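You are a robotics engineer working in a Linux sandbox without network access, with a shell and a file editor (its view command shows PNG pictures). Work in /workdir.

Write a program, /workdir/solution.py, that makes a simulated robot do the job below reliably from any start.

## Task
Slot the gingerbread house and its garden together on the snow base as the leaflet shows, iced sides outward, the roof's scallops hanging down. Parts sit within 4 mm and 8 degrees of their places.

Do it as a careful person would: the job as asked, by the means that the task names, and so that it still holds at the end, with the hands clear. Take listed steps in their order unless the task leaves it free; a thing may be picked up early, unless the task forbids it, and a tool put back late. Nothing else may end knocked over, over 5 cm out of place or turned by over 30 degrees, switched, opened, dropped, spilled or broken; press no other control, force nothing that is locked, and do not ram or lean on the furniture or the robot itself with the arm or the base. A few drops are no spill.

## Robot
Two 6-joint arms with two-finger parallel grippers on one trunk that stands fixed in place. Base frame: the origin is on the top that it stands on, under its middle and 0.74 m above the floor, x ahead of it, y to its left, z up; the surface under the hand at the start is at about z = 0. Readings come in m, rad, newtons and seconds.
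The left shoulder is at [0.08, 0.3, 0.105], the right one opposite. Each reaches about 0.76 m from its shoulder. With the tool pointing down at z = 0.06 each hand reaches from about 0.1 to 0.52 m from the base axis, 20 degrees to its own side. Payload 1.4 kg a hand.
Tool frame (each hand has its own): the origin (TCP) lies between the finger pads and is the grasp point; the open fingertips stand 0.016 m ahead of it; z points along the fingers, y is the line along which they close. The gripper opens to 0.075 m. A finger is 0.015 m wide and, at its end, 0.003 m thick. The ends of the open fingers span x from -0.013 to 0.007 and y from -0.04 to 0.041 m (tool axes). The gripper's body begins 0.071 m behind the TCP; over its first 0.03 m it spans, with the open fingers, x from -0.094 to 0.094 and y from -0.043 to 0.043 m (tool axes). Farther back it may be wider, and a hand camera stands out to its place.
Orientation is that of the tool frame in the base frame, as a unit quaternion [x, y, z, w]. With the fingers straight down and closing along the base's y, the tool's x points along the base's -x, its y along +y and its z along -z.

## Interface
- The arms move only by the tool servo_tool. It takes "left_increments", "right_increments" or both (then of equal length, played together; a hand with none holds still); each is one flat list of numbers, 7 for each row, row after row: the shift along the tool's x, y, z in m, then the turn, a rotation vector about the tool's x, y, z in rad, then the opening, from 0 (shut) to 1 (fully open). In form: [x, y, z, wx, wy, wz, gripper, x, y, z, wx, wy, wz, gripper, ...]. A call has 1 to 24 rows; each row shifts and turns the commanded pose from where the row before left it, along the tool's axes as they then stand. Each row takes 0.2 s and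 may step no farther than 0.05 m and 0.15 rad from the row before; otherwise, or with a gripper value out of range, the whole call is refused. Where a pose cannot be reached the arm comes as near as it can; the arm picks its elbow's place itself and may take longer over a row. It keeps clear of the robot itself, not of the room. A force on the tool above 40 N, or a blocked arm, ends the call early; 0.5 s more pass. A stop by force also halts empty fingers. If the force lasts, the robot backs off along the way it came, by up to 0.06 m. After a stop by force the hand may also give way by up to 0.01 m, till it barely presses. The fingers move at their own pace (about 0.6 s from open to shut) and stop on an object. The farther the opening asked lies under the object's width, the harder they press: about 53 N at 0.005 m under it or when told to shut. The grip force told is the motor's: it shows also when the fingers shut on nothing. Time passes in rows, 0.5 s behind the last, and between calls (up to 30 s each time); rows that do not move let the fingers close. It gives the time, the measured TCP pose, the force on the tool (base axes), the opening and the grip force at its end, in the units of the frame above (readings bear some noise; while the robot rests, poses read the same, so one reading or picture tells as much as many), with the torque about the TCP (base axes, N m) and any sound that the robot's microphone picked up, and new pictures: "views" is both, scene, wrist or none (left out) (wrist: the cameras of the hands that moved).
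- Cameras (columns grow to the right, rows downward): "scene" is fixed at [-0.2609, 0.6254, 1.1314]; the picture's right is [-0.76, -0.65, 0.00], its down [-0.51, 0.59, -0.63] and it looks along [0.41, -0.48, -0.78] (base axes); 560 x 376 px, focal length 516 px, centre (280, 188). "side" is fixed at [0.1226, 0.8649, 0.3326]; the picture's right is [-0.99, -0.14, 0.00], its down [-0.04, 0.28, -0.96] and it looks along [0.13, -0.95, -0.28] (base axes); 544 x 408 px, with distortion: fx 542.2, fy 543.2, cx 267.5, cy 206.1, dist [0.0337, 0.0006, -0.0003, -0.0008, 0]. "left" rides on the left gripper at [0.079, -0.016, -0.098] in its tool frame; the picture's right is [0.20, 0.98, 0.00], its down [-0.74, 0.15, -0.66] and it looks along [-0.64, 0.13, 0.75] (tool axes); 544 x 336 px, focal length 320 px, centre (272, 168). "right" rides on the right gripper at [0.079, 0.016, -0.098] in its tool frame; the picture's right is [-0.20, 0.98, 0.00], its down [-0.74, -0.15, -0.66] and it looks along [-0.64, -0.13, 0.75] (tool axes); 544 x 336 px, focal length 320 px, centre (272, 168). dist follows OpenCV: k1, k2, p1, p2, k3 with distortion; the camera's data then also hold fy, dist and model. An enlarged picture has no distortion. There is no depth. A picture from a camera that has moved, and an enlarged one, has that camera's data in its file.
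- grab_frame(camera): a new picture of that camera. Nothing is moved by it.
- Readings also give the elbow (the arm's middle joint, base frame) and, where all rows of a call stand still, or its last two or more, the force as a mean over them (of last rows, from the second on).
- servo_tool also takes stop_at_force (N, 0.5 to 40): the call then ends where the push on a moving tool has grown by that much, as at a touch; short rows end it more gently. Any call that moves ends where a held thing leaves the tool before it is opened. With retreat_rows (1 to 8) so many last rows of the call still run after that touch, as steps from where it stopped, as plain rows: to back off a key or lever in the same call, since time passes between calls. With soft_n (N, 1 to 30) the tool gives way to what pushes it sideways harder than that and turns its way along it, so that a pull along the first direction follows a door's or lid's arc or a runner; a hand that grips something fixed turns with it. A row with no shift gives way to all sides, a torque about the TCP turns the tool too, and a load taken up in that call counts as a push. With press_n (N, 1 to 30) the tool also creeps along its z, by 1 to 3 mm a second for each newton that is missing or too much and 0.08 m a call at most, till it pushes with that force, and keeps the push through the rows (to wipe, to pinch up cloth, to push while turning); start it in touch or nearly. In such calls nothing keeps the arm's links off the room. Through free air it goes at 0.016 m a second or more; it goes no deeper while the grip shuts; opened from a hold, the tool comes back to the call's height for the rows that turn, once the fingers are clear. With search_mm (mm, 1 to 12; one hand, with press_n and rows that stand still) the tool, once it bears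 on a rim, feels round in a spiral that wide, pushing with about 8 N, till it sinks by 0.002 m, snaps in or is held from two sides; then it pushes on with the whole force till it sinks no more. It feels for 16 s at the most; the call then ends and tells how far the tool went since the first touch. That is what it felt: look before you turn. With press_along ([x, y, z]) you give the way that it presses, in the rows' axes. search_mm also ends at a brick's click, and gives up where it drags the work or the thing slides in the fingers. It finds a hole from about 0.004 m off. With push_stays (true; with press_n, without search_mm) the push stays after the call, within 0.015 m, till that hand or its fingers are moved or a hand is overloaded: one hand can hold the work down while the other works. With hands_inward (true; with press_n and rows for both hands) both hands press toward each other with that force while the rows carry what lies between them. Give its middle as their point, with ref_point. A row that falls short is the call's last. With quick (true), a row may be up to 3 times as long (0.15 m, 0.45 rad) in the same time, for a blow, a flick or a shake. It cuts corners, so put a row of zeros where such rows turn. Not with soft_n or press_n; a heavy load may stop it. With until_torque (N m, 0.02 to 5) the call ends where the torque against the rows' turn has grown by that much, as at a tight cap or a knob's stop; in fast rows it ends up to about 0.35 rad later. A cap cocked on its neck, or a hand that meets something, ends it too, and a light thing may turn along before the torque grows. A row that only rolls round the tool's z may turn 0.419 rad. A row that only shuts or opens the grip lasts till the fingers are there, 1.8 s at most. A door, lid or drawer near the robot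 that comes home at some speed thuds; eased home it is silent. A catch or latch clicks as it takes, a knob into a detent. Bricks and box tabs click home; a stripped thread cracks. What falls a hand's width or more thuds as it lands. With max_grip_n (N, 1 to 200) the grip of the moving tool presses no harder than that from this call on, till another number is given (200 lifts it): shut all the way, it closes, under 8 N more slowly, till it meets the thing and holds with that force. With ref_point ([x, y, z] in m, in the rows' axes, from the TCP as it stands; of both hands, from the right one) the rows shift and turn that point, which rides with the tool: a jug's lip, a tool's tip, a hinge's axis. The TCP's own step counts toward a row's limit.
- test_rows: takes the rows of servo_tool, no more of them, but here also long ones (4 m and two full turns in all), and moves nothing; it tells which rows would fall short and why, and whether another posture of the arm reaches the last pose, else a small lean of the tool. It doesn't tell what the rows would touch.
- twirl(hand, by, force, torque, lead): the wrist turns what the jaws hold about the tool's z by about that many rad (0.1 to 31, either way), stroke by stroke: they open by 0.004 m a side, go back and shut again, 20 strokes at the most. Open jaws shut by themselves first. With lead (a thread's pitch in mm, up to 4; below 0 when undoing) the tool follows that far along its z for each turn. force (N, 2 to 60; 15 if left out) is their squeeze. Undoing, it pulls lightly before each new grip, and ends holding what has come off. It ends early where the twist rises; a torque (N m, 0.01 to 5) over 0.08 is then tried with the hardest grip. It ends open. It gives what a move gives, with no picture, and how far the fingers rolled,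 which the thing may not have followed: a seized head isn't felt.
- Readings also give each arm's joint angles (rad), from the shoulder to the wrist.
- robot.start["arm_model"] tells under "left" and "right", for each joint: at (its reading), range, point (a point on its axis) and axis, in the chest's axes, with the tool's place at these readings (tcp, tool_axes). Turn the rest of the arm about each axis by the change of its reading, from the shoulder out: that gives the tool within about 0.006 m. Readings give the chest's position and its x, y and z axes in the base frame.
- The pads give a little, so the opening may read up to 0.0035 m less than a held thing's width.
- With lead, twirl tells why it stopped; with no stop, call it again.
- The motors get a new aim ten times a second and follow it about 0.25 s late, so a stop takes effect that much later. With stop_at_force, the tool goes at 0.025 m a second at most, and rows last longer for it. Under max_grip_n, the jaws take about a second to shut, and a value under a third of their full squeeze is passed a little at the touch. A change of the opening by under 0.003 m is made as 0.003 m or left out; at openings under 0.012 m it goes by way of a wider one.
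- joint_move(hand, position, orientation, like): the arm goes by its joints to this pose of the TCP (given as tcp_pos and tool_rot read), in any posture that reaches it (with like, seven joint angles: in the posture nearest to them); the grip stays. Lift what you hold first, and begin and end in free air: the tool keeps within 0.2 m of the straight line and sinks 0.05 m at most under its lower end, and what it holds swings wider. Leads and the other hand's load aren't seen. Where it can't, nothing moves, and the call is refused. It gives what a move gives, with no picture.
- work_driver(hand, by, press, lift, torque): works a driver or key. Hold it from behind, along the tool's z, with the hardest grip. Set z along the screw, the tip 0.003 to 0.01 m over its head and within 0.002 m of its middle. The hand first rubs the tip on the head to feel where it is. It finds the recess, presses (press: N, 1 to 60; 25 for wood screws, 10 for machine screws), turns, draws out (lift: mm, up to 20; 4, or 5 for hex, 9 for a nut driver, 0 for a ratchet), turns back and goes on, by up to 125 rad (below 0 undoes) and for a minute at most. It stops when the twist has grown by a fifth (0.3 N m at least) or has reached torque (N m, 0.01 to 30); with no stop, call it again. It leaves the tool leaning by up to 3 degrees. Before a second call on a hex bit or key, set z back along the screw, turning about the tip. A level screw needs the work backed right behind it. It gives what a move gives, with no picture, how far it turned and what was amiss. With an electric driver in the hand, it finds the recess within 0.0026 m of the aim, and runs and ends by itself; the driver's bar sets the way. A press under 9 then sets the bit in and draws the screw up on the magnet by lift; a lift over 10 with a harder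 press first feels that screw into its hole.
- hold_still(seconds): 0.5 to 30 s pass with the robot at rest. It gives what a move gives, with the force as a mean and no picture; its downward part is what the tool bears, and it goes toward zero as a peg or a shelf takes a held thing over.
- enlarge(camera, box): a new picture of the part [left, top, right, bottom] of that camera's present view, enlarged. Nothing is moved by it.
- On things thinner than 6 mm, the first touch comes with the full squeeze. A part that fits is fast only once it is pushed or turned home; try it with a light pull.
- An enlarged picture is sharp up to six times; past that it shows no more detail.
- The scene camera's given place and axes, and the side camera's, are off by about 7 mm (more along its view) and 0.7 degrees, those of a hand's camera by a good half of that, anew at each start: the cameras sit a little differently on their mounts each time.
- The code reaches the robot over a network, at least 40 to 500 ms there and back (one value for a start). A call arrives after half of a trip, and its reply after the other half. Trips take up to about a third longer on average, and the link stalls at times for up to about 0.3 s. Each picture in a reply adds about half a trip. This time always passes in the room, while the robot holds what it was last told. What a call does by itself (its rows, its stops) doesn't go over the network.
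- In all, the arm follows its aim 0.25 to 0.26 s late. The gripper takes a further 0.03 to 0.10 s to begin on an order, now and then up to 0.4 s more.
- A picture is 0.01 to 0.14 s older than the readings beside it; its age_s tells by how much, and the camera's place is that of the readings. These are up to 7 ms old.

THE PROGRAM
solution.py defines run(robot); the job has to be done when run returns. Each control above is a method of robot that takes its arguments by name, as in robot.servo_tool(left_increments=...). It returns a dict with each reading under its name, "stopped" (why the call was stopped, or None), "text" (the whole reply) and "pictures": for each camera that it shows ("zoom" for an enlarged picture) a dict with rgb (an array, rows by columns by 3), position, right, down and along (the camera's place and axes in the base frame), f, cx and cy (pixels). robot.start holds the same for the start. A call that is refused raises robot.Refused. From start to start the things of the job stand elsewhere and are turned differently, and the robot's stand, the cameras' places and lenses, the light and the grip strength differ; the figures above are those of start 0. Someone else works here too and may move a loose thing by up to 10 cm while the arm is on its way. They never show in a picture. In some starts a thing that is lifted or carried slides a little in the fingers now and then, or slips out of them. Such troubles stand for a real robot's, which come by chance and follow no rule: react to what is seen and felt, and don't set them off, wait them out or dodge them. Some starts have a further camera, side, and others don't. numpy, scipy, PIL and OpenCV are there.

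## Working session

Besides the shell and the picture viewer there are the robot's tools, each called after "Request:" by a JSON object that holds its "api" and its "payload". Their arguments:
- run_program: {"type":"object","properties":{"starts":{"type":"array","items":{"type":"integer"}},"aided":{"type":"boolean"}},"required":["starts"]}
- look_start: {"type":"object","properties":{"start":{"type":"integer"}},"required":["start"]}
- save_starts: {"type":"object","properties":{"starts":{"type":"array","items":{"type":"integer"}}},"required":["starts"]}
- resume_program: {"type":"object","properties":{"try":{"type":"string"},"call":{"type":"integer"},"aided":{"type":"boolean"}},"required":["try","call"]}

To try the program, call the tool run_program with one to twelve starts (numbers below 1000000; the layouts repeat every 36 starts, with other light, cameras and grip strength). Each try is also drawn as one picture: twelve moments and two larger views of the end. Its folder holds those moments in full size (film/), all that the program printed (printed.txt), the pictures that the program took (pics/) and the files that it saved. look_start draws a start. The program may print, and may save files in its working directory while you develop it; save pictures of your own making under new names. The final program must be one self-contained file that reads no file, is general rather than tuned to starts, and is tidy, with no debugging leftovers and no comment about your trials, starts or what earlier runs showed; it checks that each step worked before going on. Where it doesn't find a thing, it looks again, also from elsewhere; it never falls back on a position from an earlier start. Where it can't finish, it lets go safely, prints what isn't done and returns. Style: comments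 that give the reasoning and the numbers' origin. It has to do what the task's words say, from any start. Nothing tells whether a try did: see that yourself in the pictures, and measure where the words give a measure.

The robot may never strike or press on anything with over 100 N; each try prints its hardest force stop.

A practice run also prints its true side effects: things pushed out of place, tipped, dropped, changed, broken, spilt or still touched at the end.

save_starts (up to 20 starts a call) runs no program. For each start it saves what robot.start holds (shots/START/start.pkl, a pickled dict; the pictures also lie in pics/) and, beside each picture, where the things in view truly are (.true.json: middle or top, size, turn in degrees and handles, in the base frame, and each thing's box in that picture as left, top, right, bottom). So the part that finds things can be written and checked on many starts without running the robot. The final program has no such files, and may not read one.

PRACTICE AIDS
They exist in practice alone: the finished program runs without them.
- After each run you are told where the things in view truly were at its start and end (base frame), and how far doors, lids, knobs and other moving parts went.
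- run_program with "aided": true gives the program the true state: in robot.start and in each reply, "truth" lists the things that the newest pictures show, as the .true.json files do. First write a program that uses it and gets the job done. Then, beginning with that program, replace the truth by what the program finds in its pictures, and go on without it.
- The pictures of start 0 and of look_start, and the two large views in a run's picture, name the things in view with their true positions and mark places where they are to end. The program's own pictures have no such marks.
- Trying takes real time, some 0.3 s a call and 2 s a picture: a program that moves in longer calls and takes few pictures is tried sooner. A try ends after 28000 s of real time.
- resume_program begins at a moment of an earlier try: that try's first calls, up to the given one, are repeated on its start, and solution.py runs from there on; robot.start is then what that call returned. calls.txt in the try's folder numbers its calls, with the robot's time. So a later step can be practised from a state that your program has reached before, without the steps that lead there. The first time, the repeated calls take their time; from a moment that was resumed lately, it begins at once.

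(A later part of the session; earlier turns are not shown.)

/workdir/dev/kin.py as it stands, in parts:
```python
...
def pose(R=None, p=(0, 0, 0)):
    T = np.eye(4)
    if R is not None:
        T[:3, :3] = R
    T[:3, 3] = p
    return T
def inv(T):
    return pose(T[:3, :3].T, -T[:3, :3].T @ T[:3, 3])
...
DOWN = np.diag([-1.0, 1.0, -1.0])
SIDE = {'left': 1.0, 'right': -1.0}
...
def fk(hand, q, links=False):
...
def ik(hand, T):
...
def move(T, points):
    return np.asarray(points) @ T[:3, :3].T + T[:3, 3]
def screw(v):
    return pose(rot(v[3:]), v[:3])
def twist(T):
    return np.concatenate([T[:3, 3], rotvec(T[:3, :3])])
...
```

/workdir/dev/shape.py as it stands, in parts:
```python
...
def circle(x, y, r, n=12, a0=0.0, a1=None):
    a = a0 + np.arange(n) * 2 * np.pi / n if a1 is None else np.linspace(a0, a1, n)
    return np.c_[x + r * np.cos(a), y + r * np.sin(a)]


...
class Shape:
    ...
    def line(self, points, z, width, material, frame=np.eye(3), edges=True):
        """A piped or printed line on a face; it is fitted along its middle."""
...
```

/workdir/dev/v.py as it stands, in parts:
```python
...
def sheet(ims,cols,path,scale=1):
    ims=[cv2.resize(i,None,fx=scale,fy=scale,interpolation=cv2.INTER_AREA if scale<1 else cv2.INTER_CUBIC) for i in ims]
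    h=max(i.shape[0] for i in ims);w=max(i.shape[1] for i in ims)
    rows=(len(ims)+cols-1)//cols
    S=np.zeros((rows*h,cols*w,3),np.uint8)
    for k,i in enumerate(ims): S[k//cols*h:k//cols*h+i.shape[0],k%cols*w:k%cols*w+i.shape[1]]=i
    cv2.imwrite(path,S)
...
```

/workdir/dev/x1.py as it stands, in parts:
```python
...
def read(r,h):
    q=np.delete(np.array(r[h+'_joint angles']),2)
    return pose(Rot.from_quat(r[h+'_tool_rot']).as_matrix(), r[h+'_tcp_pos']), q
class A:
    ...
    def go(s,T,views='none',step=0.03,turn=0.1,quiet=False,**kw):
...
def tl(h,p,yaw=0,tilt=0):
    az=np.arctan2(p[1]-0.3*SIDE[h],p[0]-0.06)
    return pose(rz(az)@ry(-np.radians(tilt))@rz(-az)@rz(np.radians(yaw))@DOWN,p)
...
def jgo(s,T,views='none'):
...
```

View /tmp/a.png

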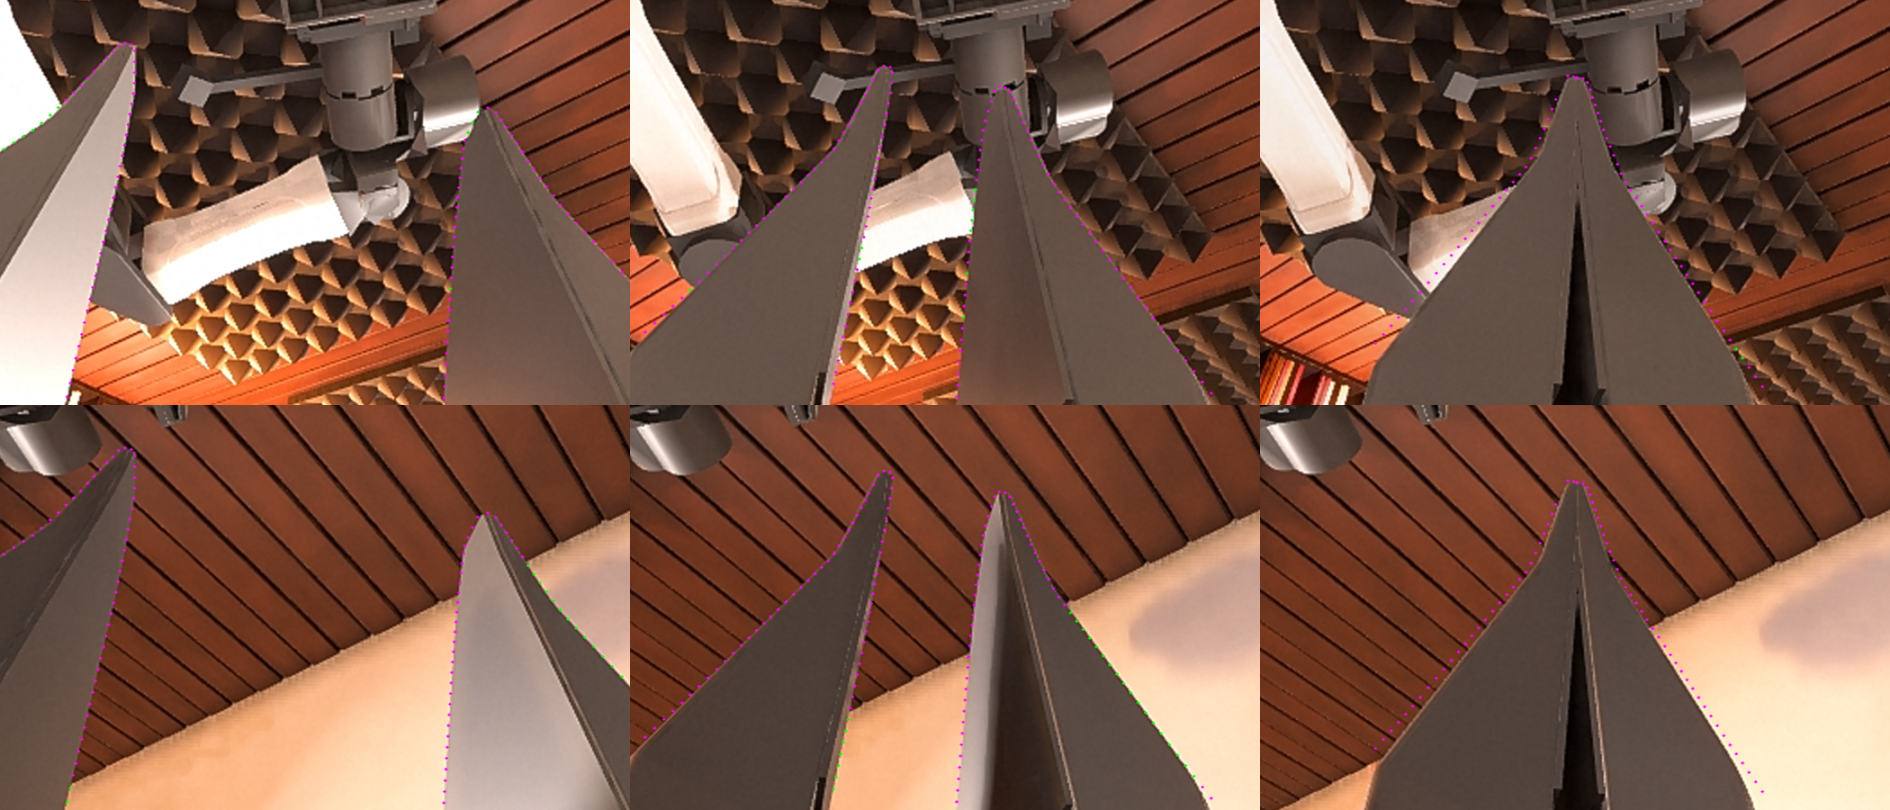

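```bash
cd /workdir/dev; cat > cal4.py <<'E'
from model import *
import pickle
from scipy.optimize import least_squares
np.set_printoptions(precision=2,suppress=True,linewidth=200)
MOUNT,out=pickle.load(open('cal3.pkl','rb'))
def axes(h,q):
    L=fk(h,q,True);s=SIDE[h]
    ax=[-s*L[0][:3,2],L[1][:3,1],L[2][:3,1],L[3][:3,1],s*L[4][:3,0],s*L[5][:3,2]]
    pt=[L[0][:3,3],L[1][:3,3],L[2][:3,3],L[3][:3,3],L[4][:3,3],L[5][:3,3]]
    return L,np.array(ax),np.array(pt)
def grav(h,q):
    L,ax,pt=axes(h,q)
    ms=[(1,1.3,(0,0,.132)),(2,1.0,(.12,0,.05)),(3,.45,(0,0,-.05)),(4,.4,(0,0,0)),(5,.75,(-.005,0,-.07))]
    t=np.zeros(6)
    for k,m,c in ms:
        p=move(L[k],c)
        for j in range(k+1): t[j]+=ax[j]@np.cross(p-pt[j],(0,0,-9.81*m))
    return t
for h in SIDE:
    D=[o for o in out if o[0]==h and o[7][1]>.5]
    Q=np.array([o[2] for o in D]);G=np.array([grav(h,q) for q in Q]);E=np.array([o[2]-o[3] for o in D])
    mid=(np.percentile(E,10,0)+np.percentile(E,90,0))/2;S=np.sign(mid-E)
    print(h,'grav',G.mean(0),G.std(0),'mid',mid*1e3)
    W=[np.linalg.inv(np.linalg.cholesky(o[6]+np.diag([1e-4]*3+[3e-4]*3)**2)) for o in D]
    def run(use):
        def pred(p,i):
            p=p.reshape(-1,6)*use[:,None]
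            q=Q[i]+p[0]+p[3]*G[i]+p[4]*S[i]+p[5]*np.sin(Q[i])+p[6]*np.cos(Q[i])+p[7]*(Q[i]-Q.mean(0))
            return screw(p[2])@fk(h,q)@screw(p[1])@MOUNT[h]
        def res(p): return np.concatenate([W[i]@twist(inv(D[i][5])@pred(p,i)) for i in range(len(D))]+[p/.05])
        r=least_squares(res,np.zeros(48),loss='soft_l1')
        e=np.array([twist(inv(D[i][5]@inv(MOUNT[h]))@pred(r.x,i)@inv(MOUNT[h])) for i in range(len(D))])
        print(use,'chi',np.sqrt(np.mean(r.fun**2)).round(2),'tcp rms',e.std(0)*1e3)
        for n,u,p in zip('off tool base grav back sin cos gain'.split(),use,r.x.reshape(-1,6)):
            if u: print('    ',n,p*1e3)
    for use in([1,0,0,0,0,0,0,0],[0,1,0,0,0,0,0,0],[1,1,0,0,0,0,0,0],[1,1,0,1,1,0,0,0],[1,1,1,1,1,0,0,0],[1,1,0,1,1,0,0,1],[1,1,1,1,1,1,1,0]): run(np.array(use))
E
time python3 cal4.py
```

```text
left grav [ 0.    5.65  5.58  0.5   0.22 -0.01] [0.   1.51 0.23 0.18 0.14 0.01] mid [ -0.46 -16.54  62.1  -50.73  -5.94   8.02]
[1 0 0 0 0 0 0 0] chi 8.24 tcp rms [ 3.27  2.43  2.48  8.4  10.92  5.09]
     off [ 17.27 -25.85  16.71 -45.54   0.97 -17.31]
[0 1 0 0 0 0 0 0] chi 30.82 tcp rms [ 8.31  4.39  3.05 33.38 15.19 17.1 ]
     tool [  5.17  -3.68   0.09  23.24 -21.93  61.35]
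[1 1 0 0 0 0 0 0] chi 8.12 tcp rms [3.37 3.06 2.23 9.21 9.45 5.88]
     off [ 19.95 -16.97   9.5  -44.85   5.01 -10.38]
     tool [ 2.27  1.48 -0.76  7.37 -6.08 10.31]
[1 1 0 1 1 0 0 0] chi 6.63 tcp rms [2.85 2.22 2.01 7.94 8.68 2.58]
     off [ 17.06 -49.81  46.77 -46.49  -3.91 -10.34]
     tool [ 1.05  1.25  3.41  2.08  0.57 10.28]
     grav [ -0.     2.43  -5.95  17.35  46.57 -20.08]
     back [-2.71  0.19 -0.17  0.55 -0.36  0.14]
[1 1 1 1 1 0 0 0] chi 1.65 tcp rms [0.36 0.43 0.35 1.58 1.81 1.23]
     off [ -0.76  -1.93   3.33 -55.41  -4.08 -18.75]
     tool [-0.13  0.86  1.49  0.33  5.43 18.7 ]
     base [-11.95  -2.88   1.12   1.21  -7.35   4.09]
     grav [-0.    0.76 -0.84  7.22 21.97 13.57]
     back [-3.08 -0.42 -0.41 -0.53 -0.94 -1.16]
[1 1 0 1 1 0 0 1] chi 5.5 tcp rms [2.84 2.18 1.82 7.43 7.54 4.14]
     off [ 14.04   6.4   -5.33 -46.75   2.42 -10.02]
     tool [1.7  0.8  4.59 0.22 1.53 9.98]
     grav [ -0.    -7.59   2.66  27.98  14.37 169.43]
     back [-3.54 -0.47 -0.46 -0.11 -1.12 -0.13]
     gain [ 15.41 117.04  33.34  33.56 -10.54   1.99]
[1 1 1 1 1 1 1 0] chi 1.5 tcp rms [0.33 0.38 0.29 1.16 1.4  1.22]
     off [  1.96 -19.88   7.71 -55.39 -27.1  -18.82]
     tool [-0.18  0.75  0.49  0.94  4.51 18.78]
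     base [-12.68  -3.28   0.55   1.94  -5.7    1.53]
     grav [ 0.    1.63 -0.28  3.98  3.83 12.96]
     back [-3.14 -0.53 -0.41 -0.59 -0.86 -1.24]
     sin [-1.85 -8.97 -5.13 -0.   24.67 -0.38]
     cos [-4.74 11.02  2.66  0.76 15.12  0.82]
right grav [ 0.    5.3   5.61  0.59 -0.04  0.  ] [0.   1.79 0.31 0.26 0.21 0.01] mid [ -3.07   0.53  12.15  -6.77 -13.22   8.83]
[1 0 0 0 0 0 0 0] chi 5.0 tcp rms [1.28 0.73 0.92 3.6  4.73 4.63]
     off [23.23  7.94 -1.59  1.91 59.02 11.72]
[0 1 0 0 0 0 0 0] chi 23.35 tcp rms [ 1.93  1.7   4.17 19.67 40.05  4.88]
     tool [ 0.6  -2.17 -1.68  5.   46.7  -7.97]
[1 1 0 0 0 0 0 0] chi 4.39 tcp rms [1.4  0.92 0.97 4.   5.56 4.87]
     off [21.05 12.11 -1.67 -0.74 55.79  5.41]
     tool [-0.37  0.65 -2.3   3.76  4.48  5.38]
[1 1 0 1 1 0 0 0] chi 2.55 tcp rms [1.4  0.98 1.   3.47 5.73 3.92]
     off [ 17.83   7.66 -28.35   6.41  52.58   4.39]
     tool [-0.98  0.44 -0.03  2.88  8.83  4.37]
     grav [   0.      0.36    3.19    5.28   18.31 -147.24]
     back [-3.23 -0.66 -0.26 -0.52 -1.21 -0.14]
[1 1 1 1 1 0 0 0] chi 1.39 tcp rms [0.37 0.46 0.36 1.71 1.38 1.21]
     off [ 7.32  9.28  0.37  2.76 46.12  5.03]
     tool [ 0.12  0.26 -0.45  2.16  3.36  5.02]
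     base [  1.78   1.5   -2.24   0.14 -21.21   7.95]
     grav [ -0.     0.73   0.49   5.97  18.56 -23.4 ]
     back [-3.12 -0.81 -0.29 -0.66 -1.11 -0.44]
[1 1 0 1 1 0 0 1] chi 2.36 tcp rms [1.26 1.02 0.95 3.57 5.35 4.34]
     off [ 18.36 -27.12  16.8   -0.49  53.34   4.34]
     tool [-0.82  0.49 -1.07  3.14  7.81  4.32]
     grav [  0.     7.05  -4.29   9.93  17.41 -29.14]
     back [-3.21 -0.64 -0.23 -0.57 -1.09 -0.28]
     gain [ -6.69 -56.01   0.34   1.21   0.93   1.93]
[1 1 1 1 1 1 1 0] chi 1.32 tcp rms [0.35 0.4  0.36 1.44 1.36 1.1 ]
     off [  2.35  16.76 -15.49  -7.73  47.15   5.22]
     tool [-0.04  0.25 -0.24  2.36  3.15  5.21]
     base [  2.69   0.95  -1.36  -1.45 -20.91   3.21]
     grav [-0.   -0.42  1.99  5.8  -2.95 10.96]
     back [-3.02 -0.85 -0.23 -0.65 -1.12 -0.48]
     sin [ 4.41  7.22 11.54  5.86 -2.72  1.02]
     cos [ 8.75 -0.98  2.62  0.48 11.15  0.43]
real	2m11.854s
user	2m15.414s
sys	0m0.417s
```

```bash
cd /workdir/dev
cat > cal5.py <<'E'
exec(open('cal4.py').read().split('for h in SIDE')[0])
import matplotlib;matplotlib.use('Agg');import matplotlib.pyplot as plt
fig,ax=plt.subplots(4,6,figsize=(20,12))
for r,h in enumerate(SIDE):
    D=[o for o in out if o[0]==h]
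    Q=np.array([o[2] for o in D]);G=np.array([grav(h,q) for q in Q]);E=np.array([o[2]-o[3] for o in D]);M=np.array([o[3]-o[4] for o in D])
    for j in range(6):
        c=np.where(M[:,j]>.06,'r',np.where(M[:,j]<-.06,'b',np.where(M[:,j]>0,'orange','c')))
        ax[2*r,j].scatter(G[:,j] if j else np.abs(G[:,1]),E[:,j]*1e3,c=c);ax[2*r,j].set_title(f'{h} j{j+1} vs G')
        ax[2*r+1,j].scatter(Q[:,j],E[:,j]*1e3,c=c);ax[2*r+1,j].set_title('vs q')
plt.tight_layout();plt.savefig('/tmp/a.png',dpi=85)
E
python3 cal5.py
```

```text
Traceback (most recent call last):
  File "/workdir/dev/cal5.py", line 2, in <module>
    import matplotlib;matplotlib.use('Agg');import matplotlib.pyplot as plt
    ^^^^^^^^^^^^^^^^^
ModuleNotFoundError: No module named 'matplotlib'
```

View /tmp/a.png

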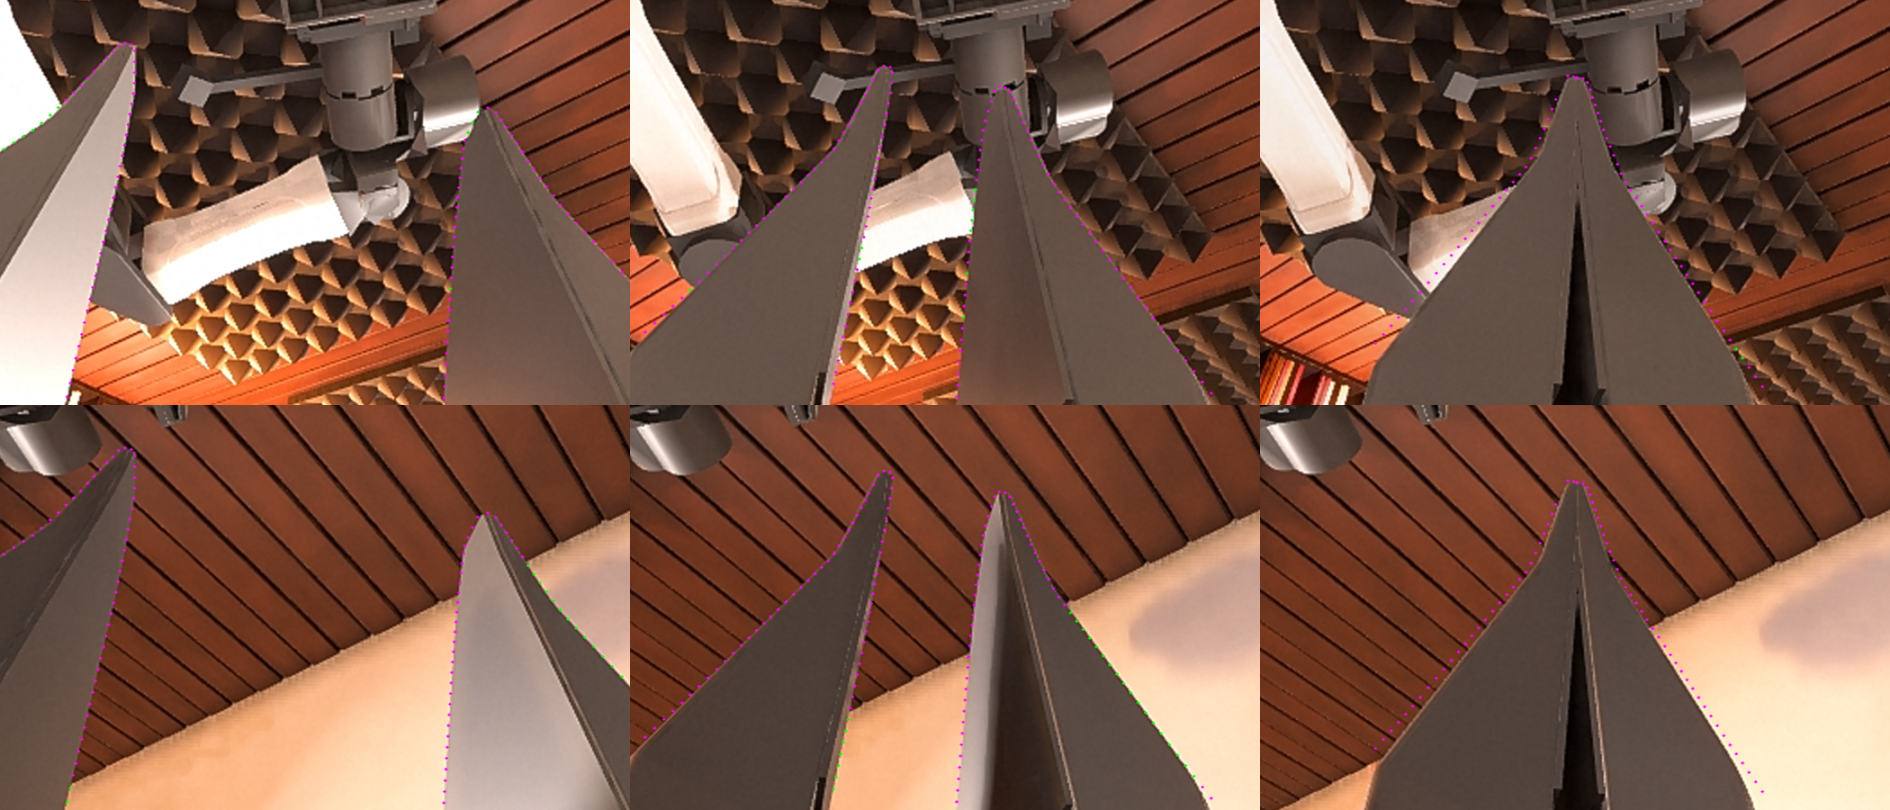

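```bash
cd /workdir/dev; cat >> v.py <<'E'
def plot(series,title='',w=310,h=240,lines=False):
    im=np.full((h,w,3),255,np.uint8)
    X=np.concatenate([s[0] for s in series]);Y=np.concatenate([s[1] for s in series])
    x0,x1,y0,y1=X.min(),X.max()+1e-9,Y.min(),Y.max()+1e-9
    def P(x,y): return (int(34+(x-x0)/(x1-x0)*(w-42)),int(h-18-(y-y0)/(y1-y0)*(h-36)))
    st=10**np.floor(np.log10((y1-y0)/2));st*=5 if (y1-y0)/st>12 else 1
    for y in np.arange(np.ceil(y0/st)*st,y1,st): cv2.line(im,P(x0,y),P(x1,y),(225,225,225));cv2.putText(im,'%.3g'%y,(0,P(x0,y)[1]+4),0,.33,(0,0,0))
    cv2.putText(im,'%.3g'%x0,(30,h-4),0,.33,(0,0,0));cv2.putText(im,'%.3g'%x1,(w-35,h-4),0,.33,(0,0,0));cv2.putText(im,title,(70,11),0,.4,(0,0,0))
    cols=[(0,0,255),(255,0,0),(0,170,255),(200,200,0),(0,140,0),(200,0,200)]
    for s,c in zip(series,cols):
        pts=[P(x,y) for x,y in zip(*s[:2])]
        for p in pts: cv2.circle(im,p,2,c,-1)
        if lines and len(pts)>1: cv2.polylines(im,[np.array(pts)],False,c)
    return im
E
cat > cal5.py <<'E'
exec(open('cal4.py').read().split('for h in SIDE')[0])
from v import *
ims=[]
for r,h in enumerate(SIDE):
    D=[o for o in out if o[0]==h]
    Q=np.array([o[2] for o in D]);G=np.array([grav(h,q) for q in Q]);E=np.array([o[2]-o[3] for o in D]);M=np.array([o[3]-o[4] for o in D])
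    for X,n in((G,'G'),(Q,'q')):
      for j in range(6):
        x=X[:,j] if j or n=='q' else G[:,1]
        ims.append(plot([(x[m],E[m,j]*1e3) for m in(M[:,j]>.06,M[:,j]<-.06,(M[:,j]>0)&(M[:,j]<=.06),(M[:,j]<=0)&(M[:,j]>=-.06))],f'{h} j{j+1} vs {n}'))
sheet(ims,6,'/tmp/a.png')
E
python3 cal5.py
```

```text
(no output)
```

View /tmp/a.png

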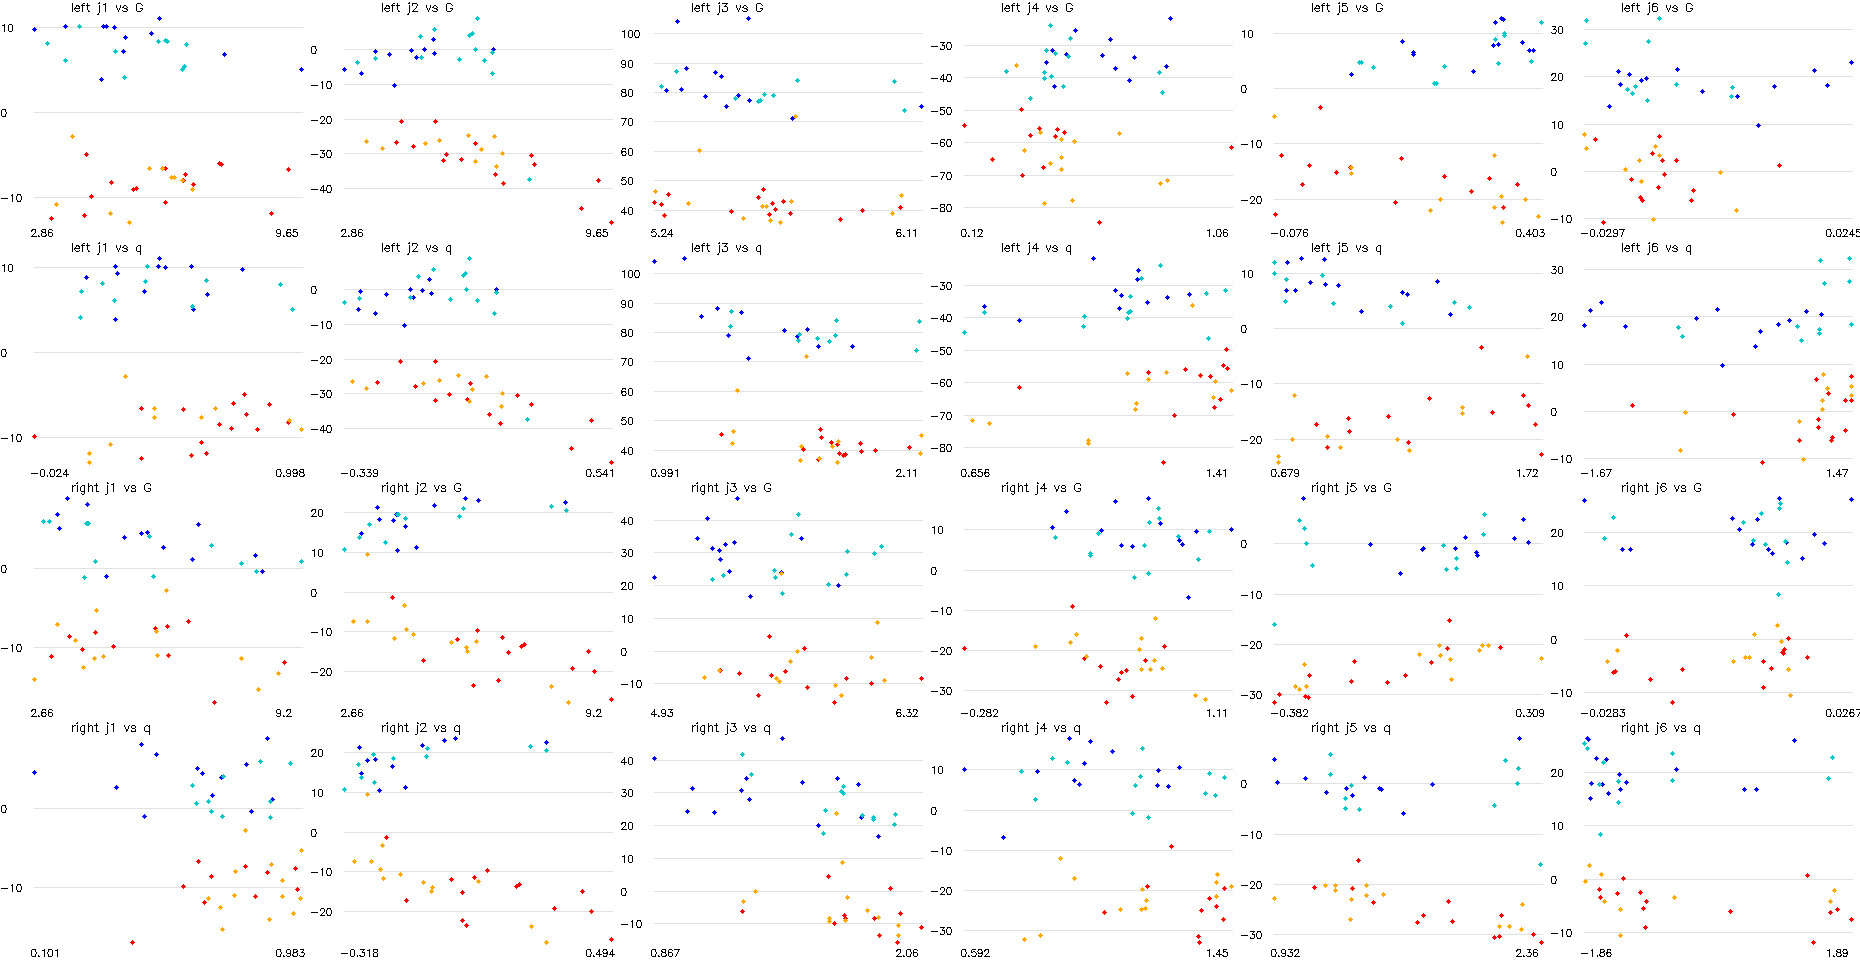

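```bash
cd /workdir/dev; cat > x2.py <<'E'
import pickle
def run(robot):
    L=A(robot,'left');R=A(robot,'right');AR={'left':L,'right':R}
    L.cmd=pose(DOWN,(0.4,0.295,0.13));R.cmd=pose(DOWN,(0.4,-0.295,0.13))
    L.go(tl('left',(0.38,0.30,0.22),0,30),quiet=True);R.go(tl('right',(0.38,-0.30,0.22),0,30),quiet=True)
    for h in AR: AR[h].jgo(tl(h,(0.36,0.17*SIDE[h],0.2),0,35))
    q0={h:ik(h,AR[h].cmd) for h in AR}
    log=[]
    def send(tag,ds):
        kw={}
        for h,a in AR.items():
            rows=[]
            for d in ds: rows+=a.rows(fk(h,q0[h]+np.array(d)/1000),.049,.149)
            kw[h+'_increments']=[float(x) for r in rows for x in r]
        r=robot.servo_tool(**kw)
        log.append((tag,ds,{k:v for k,v in r.items() if k not in('pictures','text')}))
    one=np.ones(6)
    send('pre',[-20*one,-40*one,-60*one,-40*one,-20*one,0*one])
    for k in range(1,60): send('up1',[k*one])
    for k in range(4): send('hold',[59*one]*10)
    for k in range(59,-50,-2): send('down2',[k*one])
    # same target approached again and again
    for k in range(8):
        send('back',[-50*one,-70*one]);send('again',[-50*one,-30*one,-10*one,0*one]+([0*one]*4 if k>=4 else []))
    for k in range(8):
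        send('back',[-50*one,-70*one]);send('again_slow',[x*one for x in np.r_[-50,-30,np.linspace(-20,0,12)]])
    # pulses
    for amp in(2,4,6,8,10,12):
        for k in range(6): send('pulse%d'%amp,[amp*one,0*one])
    for k in range(10):
        t=k*1.0
        send('dither',[(t+20+(-1)**i*a)*one for i,a in enumerate(np.linspace(26,0,23))])
    pickle.dump((q0,log),open('log.pkl','wb'))
E
cat kin.py x1.py x2.py > ../solution.py
```

```text
(no output)
```

Request:
{"api": "run_program", "payload": {"starts": [11,0]}}

```text
start 11: the program ran to its end; ended at 269 s after 201 calls; force stops 0; side effects: none; picture: runs/010_start11/film.png
truly, at the start (base frame, m): gingerbread side wall middle [0.24, 0.25, 0.047], turned -90.0 degrees; gingerbread side wall middle [0.31, 0.25, 0.047], turned -90.0 degrees; gingerbread door gable middle [0.4, -0.2, 0.071], turned -90.0 degrees; gingerbread window gable middle [0.475, -0.2, 0.071], turned -90.0 degrees; gingerbread roof panel middle [0.39, 0.25, 0.045], turned -90.0 degrees; gingerbread roof panel middle [0.465, 0.25, 0.045], turned -90.0 degrees; gingerbread ridge strip middle [0.3, 0.392, 0.026], turned -90.0 degrees; gingerbread chimney middle [0.405, -0.424, 0.01], turned 173.0 degrees; gumdrop middle [0.486, -0.404, 0.011], turned -45.0 degrees; peppermint stick middle [0.385, -0.345, 0.042], turned -90.0 degrees; gingerbread fence middle [0.24, -0.155, 0.03], turned -90.0 degrees; gumdrop middle [0.271, -0.27, 0.02], turned 141.0 degrees; peppermint stick middle [0.455, -0.345, 0.042], turned -90.0 degrees; gingerbread fence middle [0.24, -0.245, 0.03], turned -90.0 degrees; gingerbread fir tree middle [0.32, -0.155, 0.05], turned -90.0 degrees; gingerbread man middle [0.32,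 -0.24, 0.047], turned -90.0 degrees
truly, at the end (base frame, m): gingerbread side wall middle [0.24, 0.25, 0.047], turned -90.0 degrees; gingerbread side wall middle [0.31, 0.25, 0.047], turned -90.0 degrees; gingerbread door gable middle [0.4, -0.2, 0.071], turned -90.0 degrees; gingerbread window gable middle [0.475, -0.2, 0.071], turned -90.0 degrees; gingerbread roof panel middle [0.39, 0.25, 0.045], turned -90.0 degrees; gingerbread roof panel middle [0.465, 0.25, 0.045], turned -90.0 degrees; gingerbread ridge strip middle [0.3, 0.392, 0.026], turned -90.0 degrees; gingerbread chimney middle [0.405, -0.424, 0.01], turned 173.0 degrees; gumdrop middle [0.486, -0.404, 0.011], turned -45.0 degrees; peppermint stick middle [0.385, -0.345, 0.042], turned -90.0 degrees; gingerbread fence middle [0.24, -0.155, 0.03], turned -90.0 degrees; gumdrop middle [0.271, -0.27, 0.02], turned 141.0 degrees; peppermint stick middle [0.455, -0.345, 0.042], turned -90.0 degrees; gingerbread fence middle [0.24, -0.245, 0.03], turned -90.0 degrees; gingerbread fir tree middle [0.32, -0.155, 0.05], turned -90.0 degrees; gingerbread man middle [0.32, -0.24, 0.047], turned -90.0 degrees

start 0: the program ran to its end; ended at 285 s after 201 calls; force stops 0; side effects: none; picture: runs/010_start0/film.png
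truly, at the start (base frame, m): gingerbread side wall middle [0.24, 0.25, 0.047], turned -90.0 degrees; gingerbread side wall middle [0.31, 0.25, 0.047], turned -90.0 degrees; gingerbread door gable middle [0.4, -0.2, 0.071], turned -90.0 degrees; gingerbread window gable middle [0.475, -0.2, 0.071], turned -90.0 degrees; gingerbread roof panel middle [0.39, 0.25, 0.045], turned -90.0 degrees; gingerbread roof panel middle [0.465, 0.25, 0.045], turned -90.0 degrees; gingerbread ridge strip middle [0.3, 0.392, 0.026], turned -90.0 degrees; gingerbread chimney middle [0.29, -0.421, 0.01], turned -2.0 degrees; gumdrop middle [0.371, -0.233, 0.02], turned -55.0 degrees; peppermint stick middle [0.385, -0.345, 0.042], turned -90.0 degrees; gingerbread fence middle [0.24, -0.155, 0.03], turned -90.0 degrees; gumdrop middle [0.486, -0.354, 0.02], turned -74.0 degrees; peppermint stick middle [0.455, -0.345, 0.042], turned -90.0 degrees; gingerbread fence middle [0.24, -0.245, 0.03], turned -90.0 degrees; gingerbread fir tree middle [0.32, -0.155, 0.05], turned -90.0 degrees; gingerbread man middle [0.32, -0.24, 0.047], turned -90.0 degrees
truly, at the end (base frame, m): gingerbread side wall middle [0.24, 0.25, 0.047], turned -90.0 degrees; gingerbread side wall middle [0.31, 0.25, 0.047], turned -90.0 degrees; gingerbread door gable middle [0.4, -0.2, 0.071], turned -90.0 degrees; gingerbread window gable middle [0.475, -0.2, 0.071], turned -90.0 degrees; gingerbread roof panel middle [0.39, 0.25, 0.045], turned -90.0 degrees; gingerbread roof panel middle [0.465, 0.25, 0.045], turned -90.0 degrees; gingerbread ridge strip middle [0.3, 0.392, 0.026], turned -90.0 degrees; gingerbread chimney middle [0.29, -0.421, 0.01], turned -2.0 degrees; gumdrop middle [0.371, -0.233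, 0.02], turned -55.0 degrees; peppermint stick middle [0.385, -0.345, 0.042], turned -90.0 degrees; gingerbread fence middle [0.24, -0.155, 0.03], turned -90.0 degrees; gumdrop middle [0.486, -0.354, 0.02], turned -74.0 degrees; peppermint stick middle [0.455, -0.345, 0.042], turned -90.0 degrees; gingerbread fence middle [0.24, -0.245, 0.03], turned -90.0 degrees; gingerbread fir tree middle [0.32, -0.155, 0.05], turned -90.0 degrees; gingerbread man middle [0.32, -0.24, 0.047], turned -90.0 degrees
```

```bash
cd /workdir/dev; cat > t.py <<'E'
from model import *
from v import *
np.set_printoptions(precision=1,suppress=True,linewidth=200)
ims=[]
for s,h in((11,'left'),(0,'right')):
    q0,log=pickle.load(open(f'../runs/010_start{s}/log.pkl','rb'))
    Q=np.array([np.delete(l[2][h+'_joint angles'],2)-q0[h] for l in log])*1e3
    tag=np.array([l[0] for l in log]);C=np.array([l[1][-1][0] for l in log])
    for j in range(6): ims.append(plot([(C[m],Q[m,j]) for m in(tag=='up1',tag=='hold',tag=='down2')],f'{s} {h} j{j+1}',lines=True))
    for j in range(6): ims.append(plot([(C[m],Q[m,j]-C[m]) for m in(tag=='up1',tag=='hold',tag=='down2')],f'err',lines=True))
    for t in('again','again_slow'): print(s,h,t);print(Q[tag==t].T)
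    m=np.char.startswith(tag,'pulse');print('pulse');print((Q[m]-Q[m][0]).T.round().astype(int))
    m=tag=='dither';print('dither');print((Q[m]-C[m,None]).T)
sheet(ims,6,'/tmp/a.png')
E
python3 t.py
```

```text
11 left again
[[-16.9 -17.9 -17.9 -14.9 -12.9 -17.9 -14.9 -17.9]
 [-38.8 -38.8 -35.8 -40.8 -38.8 -38.8 -42.8 -43.8]
 [ 61.2  62.2  62.2  62.2  66.2  64.2  69.2  68.2]
 [-73.1 -73.1 -77.1 -73.1 -73.1 -73.1 -79.1 -72.1]
 [-20.  -23.  -22.  -22.  -18.  -20.  -18.  -18. ]
 [-14.8 -15.8 -12.8 -12.8  -8.8  -8.8  -8.8  -7.8]]
11 left again_slow
[[-12.9 -17.9 -16.9 -16.9 -16.9 -17.9 -16.9 -10.9]
 [-42.8 -42.8 -42.8 -36.8 -43.8 -42.8 -36.8 -42.8]
 [ 71.2  73.2  71.2  73.2  83.2  85.2  80.2  83.2]
 [-80.1 -82.1 -84.1 -84.1 -89.1 -91.1 -87.1 -94.1]
 [-15.  -20.  -20.  -22.  -20.  -22.  -20.  -16. ]
 [ -5.8  -7.8  -7.8 -10.8  -7.8  -8.8  -8.8  -5.8]]
pulse
[[ 0  0  0  2  2  2  2  2 -2  0 -2  2  2  0  0  2  2  2  0  2  2  3  0  2  3  2  3  2  3  0  3  3  2  0  2  0]
 [ 0  0  2  2  2  2  2  2  2  2  2  2  2  2  2  2  2  2  2  2  2  2  2  2  2  2  2  2  4  4  4  4  4  4  4  6]
 [ 0  0  0  0  2  2  2  4  4  6  6  6  6  6  6  6  6  6  6  6  7  7  7  7  9  9  9  9  9  9  9 11 11 11 11 11]
 [ 0  4  4  5  5  5  5  5  5  5  5  5  5  5  7  7  7  7  7  7  7  7  7  7  7  7  7  7  7  7  7  7  7  7  7  7]
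 [ 0  0  0  0  0  0  0  0 -1  0 -1  0  0 -1 -1  0  0  0 -1  0  0  0  0  0  0  0  0  0  0  0  0  0  0  0  0  0]
 [ 0  0  0  0  0  0  0  0  0  0  0  0  0  0  0  0  0  0  0  0  3  3  2  3  2  3  2  3  2  2  2  3  3  3  3  3]]
dither
[[-11.9 -10.9 -10.9 -12.9 -12.9 -13.9 -14.9 -13.9 -12.9 -13.9]
 [-27.8 -24.8 -29.8 -25.8 -24.8 -23.8 -22.8 -22.8 -21.8 -20.8]
 [ 96.2  95.2  98.2  97.2  96.2  95.2  94.2  93.2  92.2  93.2]
 [-83.1 -75.1 -76.1 -77.1 -78.1 -77.1 -77.1 -76.1 -77.1 -76.1]
 [-15.  -13.  -12.  -13.  -12.  -15.  -16.  -15.  -15.  -14. ]
 [ -2.8  -1.8   0.2  -0.8  -1.8  -0.8  -3.8  -2.8  -3.8  -3.8]]
0 right again
[[-16.9 -16.9 -16.9 -16.9 -16.9 -24.9 -19.9 -24.9]
 [-17.8 -19.8 -28.8 -24.8 -17.8 -16.8 -22.8 -21.8]
 [ 10.2  15.2  24.2  17.2  12.2   7.2  22.2  14.2]
 [-30.1 -30.1 -37.1 -30.1 -28.1 -26.1 -28.1 -28.1]
 [-30.  -25.  -29.  -29.  -23.  -32.  -30.  -29. ]
 [ -7.8  -7.8  -8.8 -10.8  -7.8 -14.8  -8.8 -14.8]]
0 right again_slow
[[-21.9 -19.9 -23.9 -23.9 -23.9 -19.9 -21.9 -21.9]
 [-19.8 -22.8 -22.8 -24.8 -24.8 -26.8 -24.8 -24.8]
 [ 20.2  20.2  22.2  27.2  27.2  33.2  34.2  36.2]
 [-31.1 -37.1 -38.1 -42.1 -44.1 -49.1 -49.1 -52.1]
 [-29.  -32.  -34.  -34.  -32.  -30.  -34.  -34. ]
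 [-10.8 -12.8 -14.8 -14.8 -12.8  -8.8 -10.8 -10.8]]
pulse
[[ 0  0  0  0  0  0  2  4  4  4  4  4  4  2  4  4  2  2  2  2  2  4  4  4  4  4  5  4  4  2  5  5  7  5  5  5]
 [ 0  0  0  0  2  2  2  2  2  2  2  2  2  2  4  4  4  4  4  4  4  4  4  4  4  4  5  4  4  5  5  5  5  5  5  5]
 [ 0  0  2  2  2  2  2  4  4  4  4  5  5  5  5  5  5  5  9  9  9  9  9  9  9  9  9 11 11 11 11 12 12 12 12 12]
 [ 0  2  2  2  2  2  4  4  4  4  4  4  4  4  4  5  7  7  7  7  7  7  7  7  7  7  7  7  7  7  7  7  7  7  7  9]
 [ 0  0  0  0  0  0  4  4  5  5  7  7  7  7  7  7  7  7  7  7  7  7  7  9  9  9  9  9  9  9 11 11 11 12 12 12]
 [ 0  0  0  0  0  0  1  1  1  1  1  1  1  1  3  3  3  3  3  3  3  3  5  5  5  5  5  5  5  5  7  7  8  8  7  7]]
dither
[[-16.9 -14.9 -15.9 -18.9 -15.9 -18.9 -21.9 -22.9 -17.9 -18.9]
 [ -4.8  -5.8  -6.8  -9.8  -8.8  -6.8  -7.8  -8.8  -9.8  -8.8]
 [ 46.2  47.2  46.2  50.2  51.2  50.2  49.2  48.2  48.2  49.2]
 [-37.1 -37.1 -32.1 -33.1 -36.1 -35.1 -33.1 -32.1 -35.1 -33.1]
 [-26.  -20.  -19.  -20.  -21.  -20.  -21.  -22.  -18.  -21. ]
 [ -6.8  -1.8   0.2  -0.8  -1.8  -2.8  -5.8  -6.8  -3.8  -4.8]]
```

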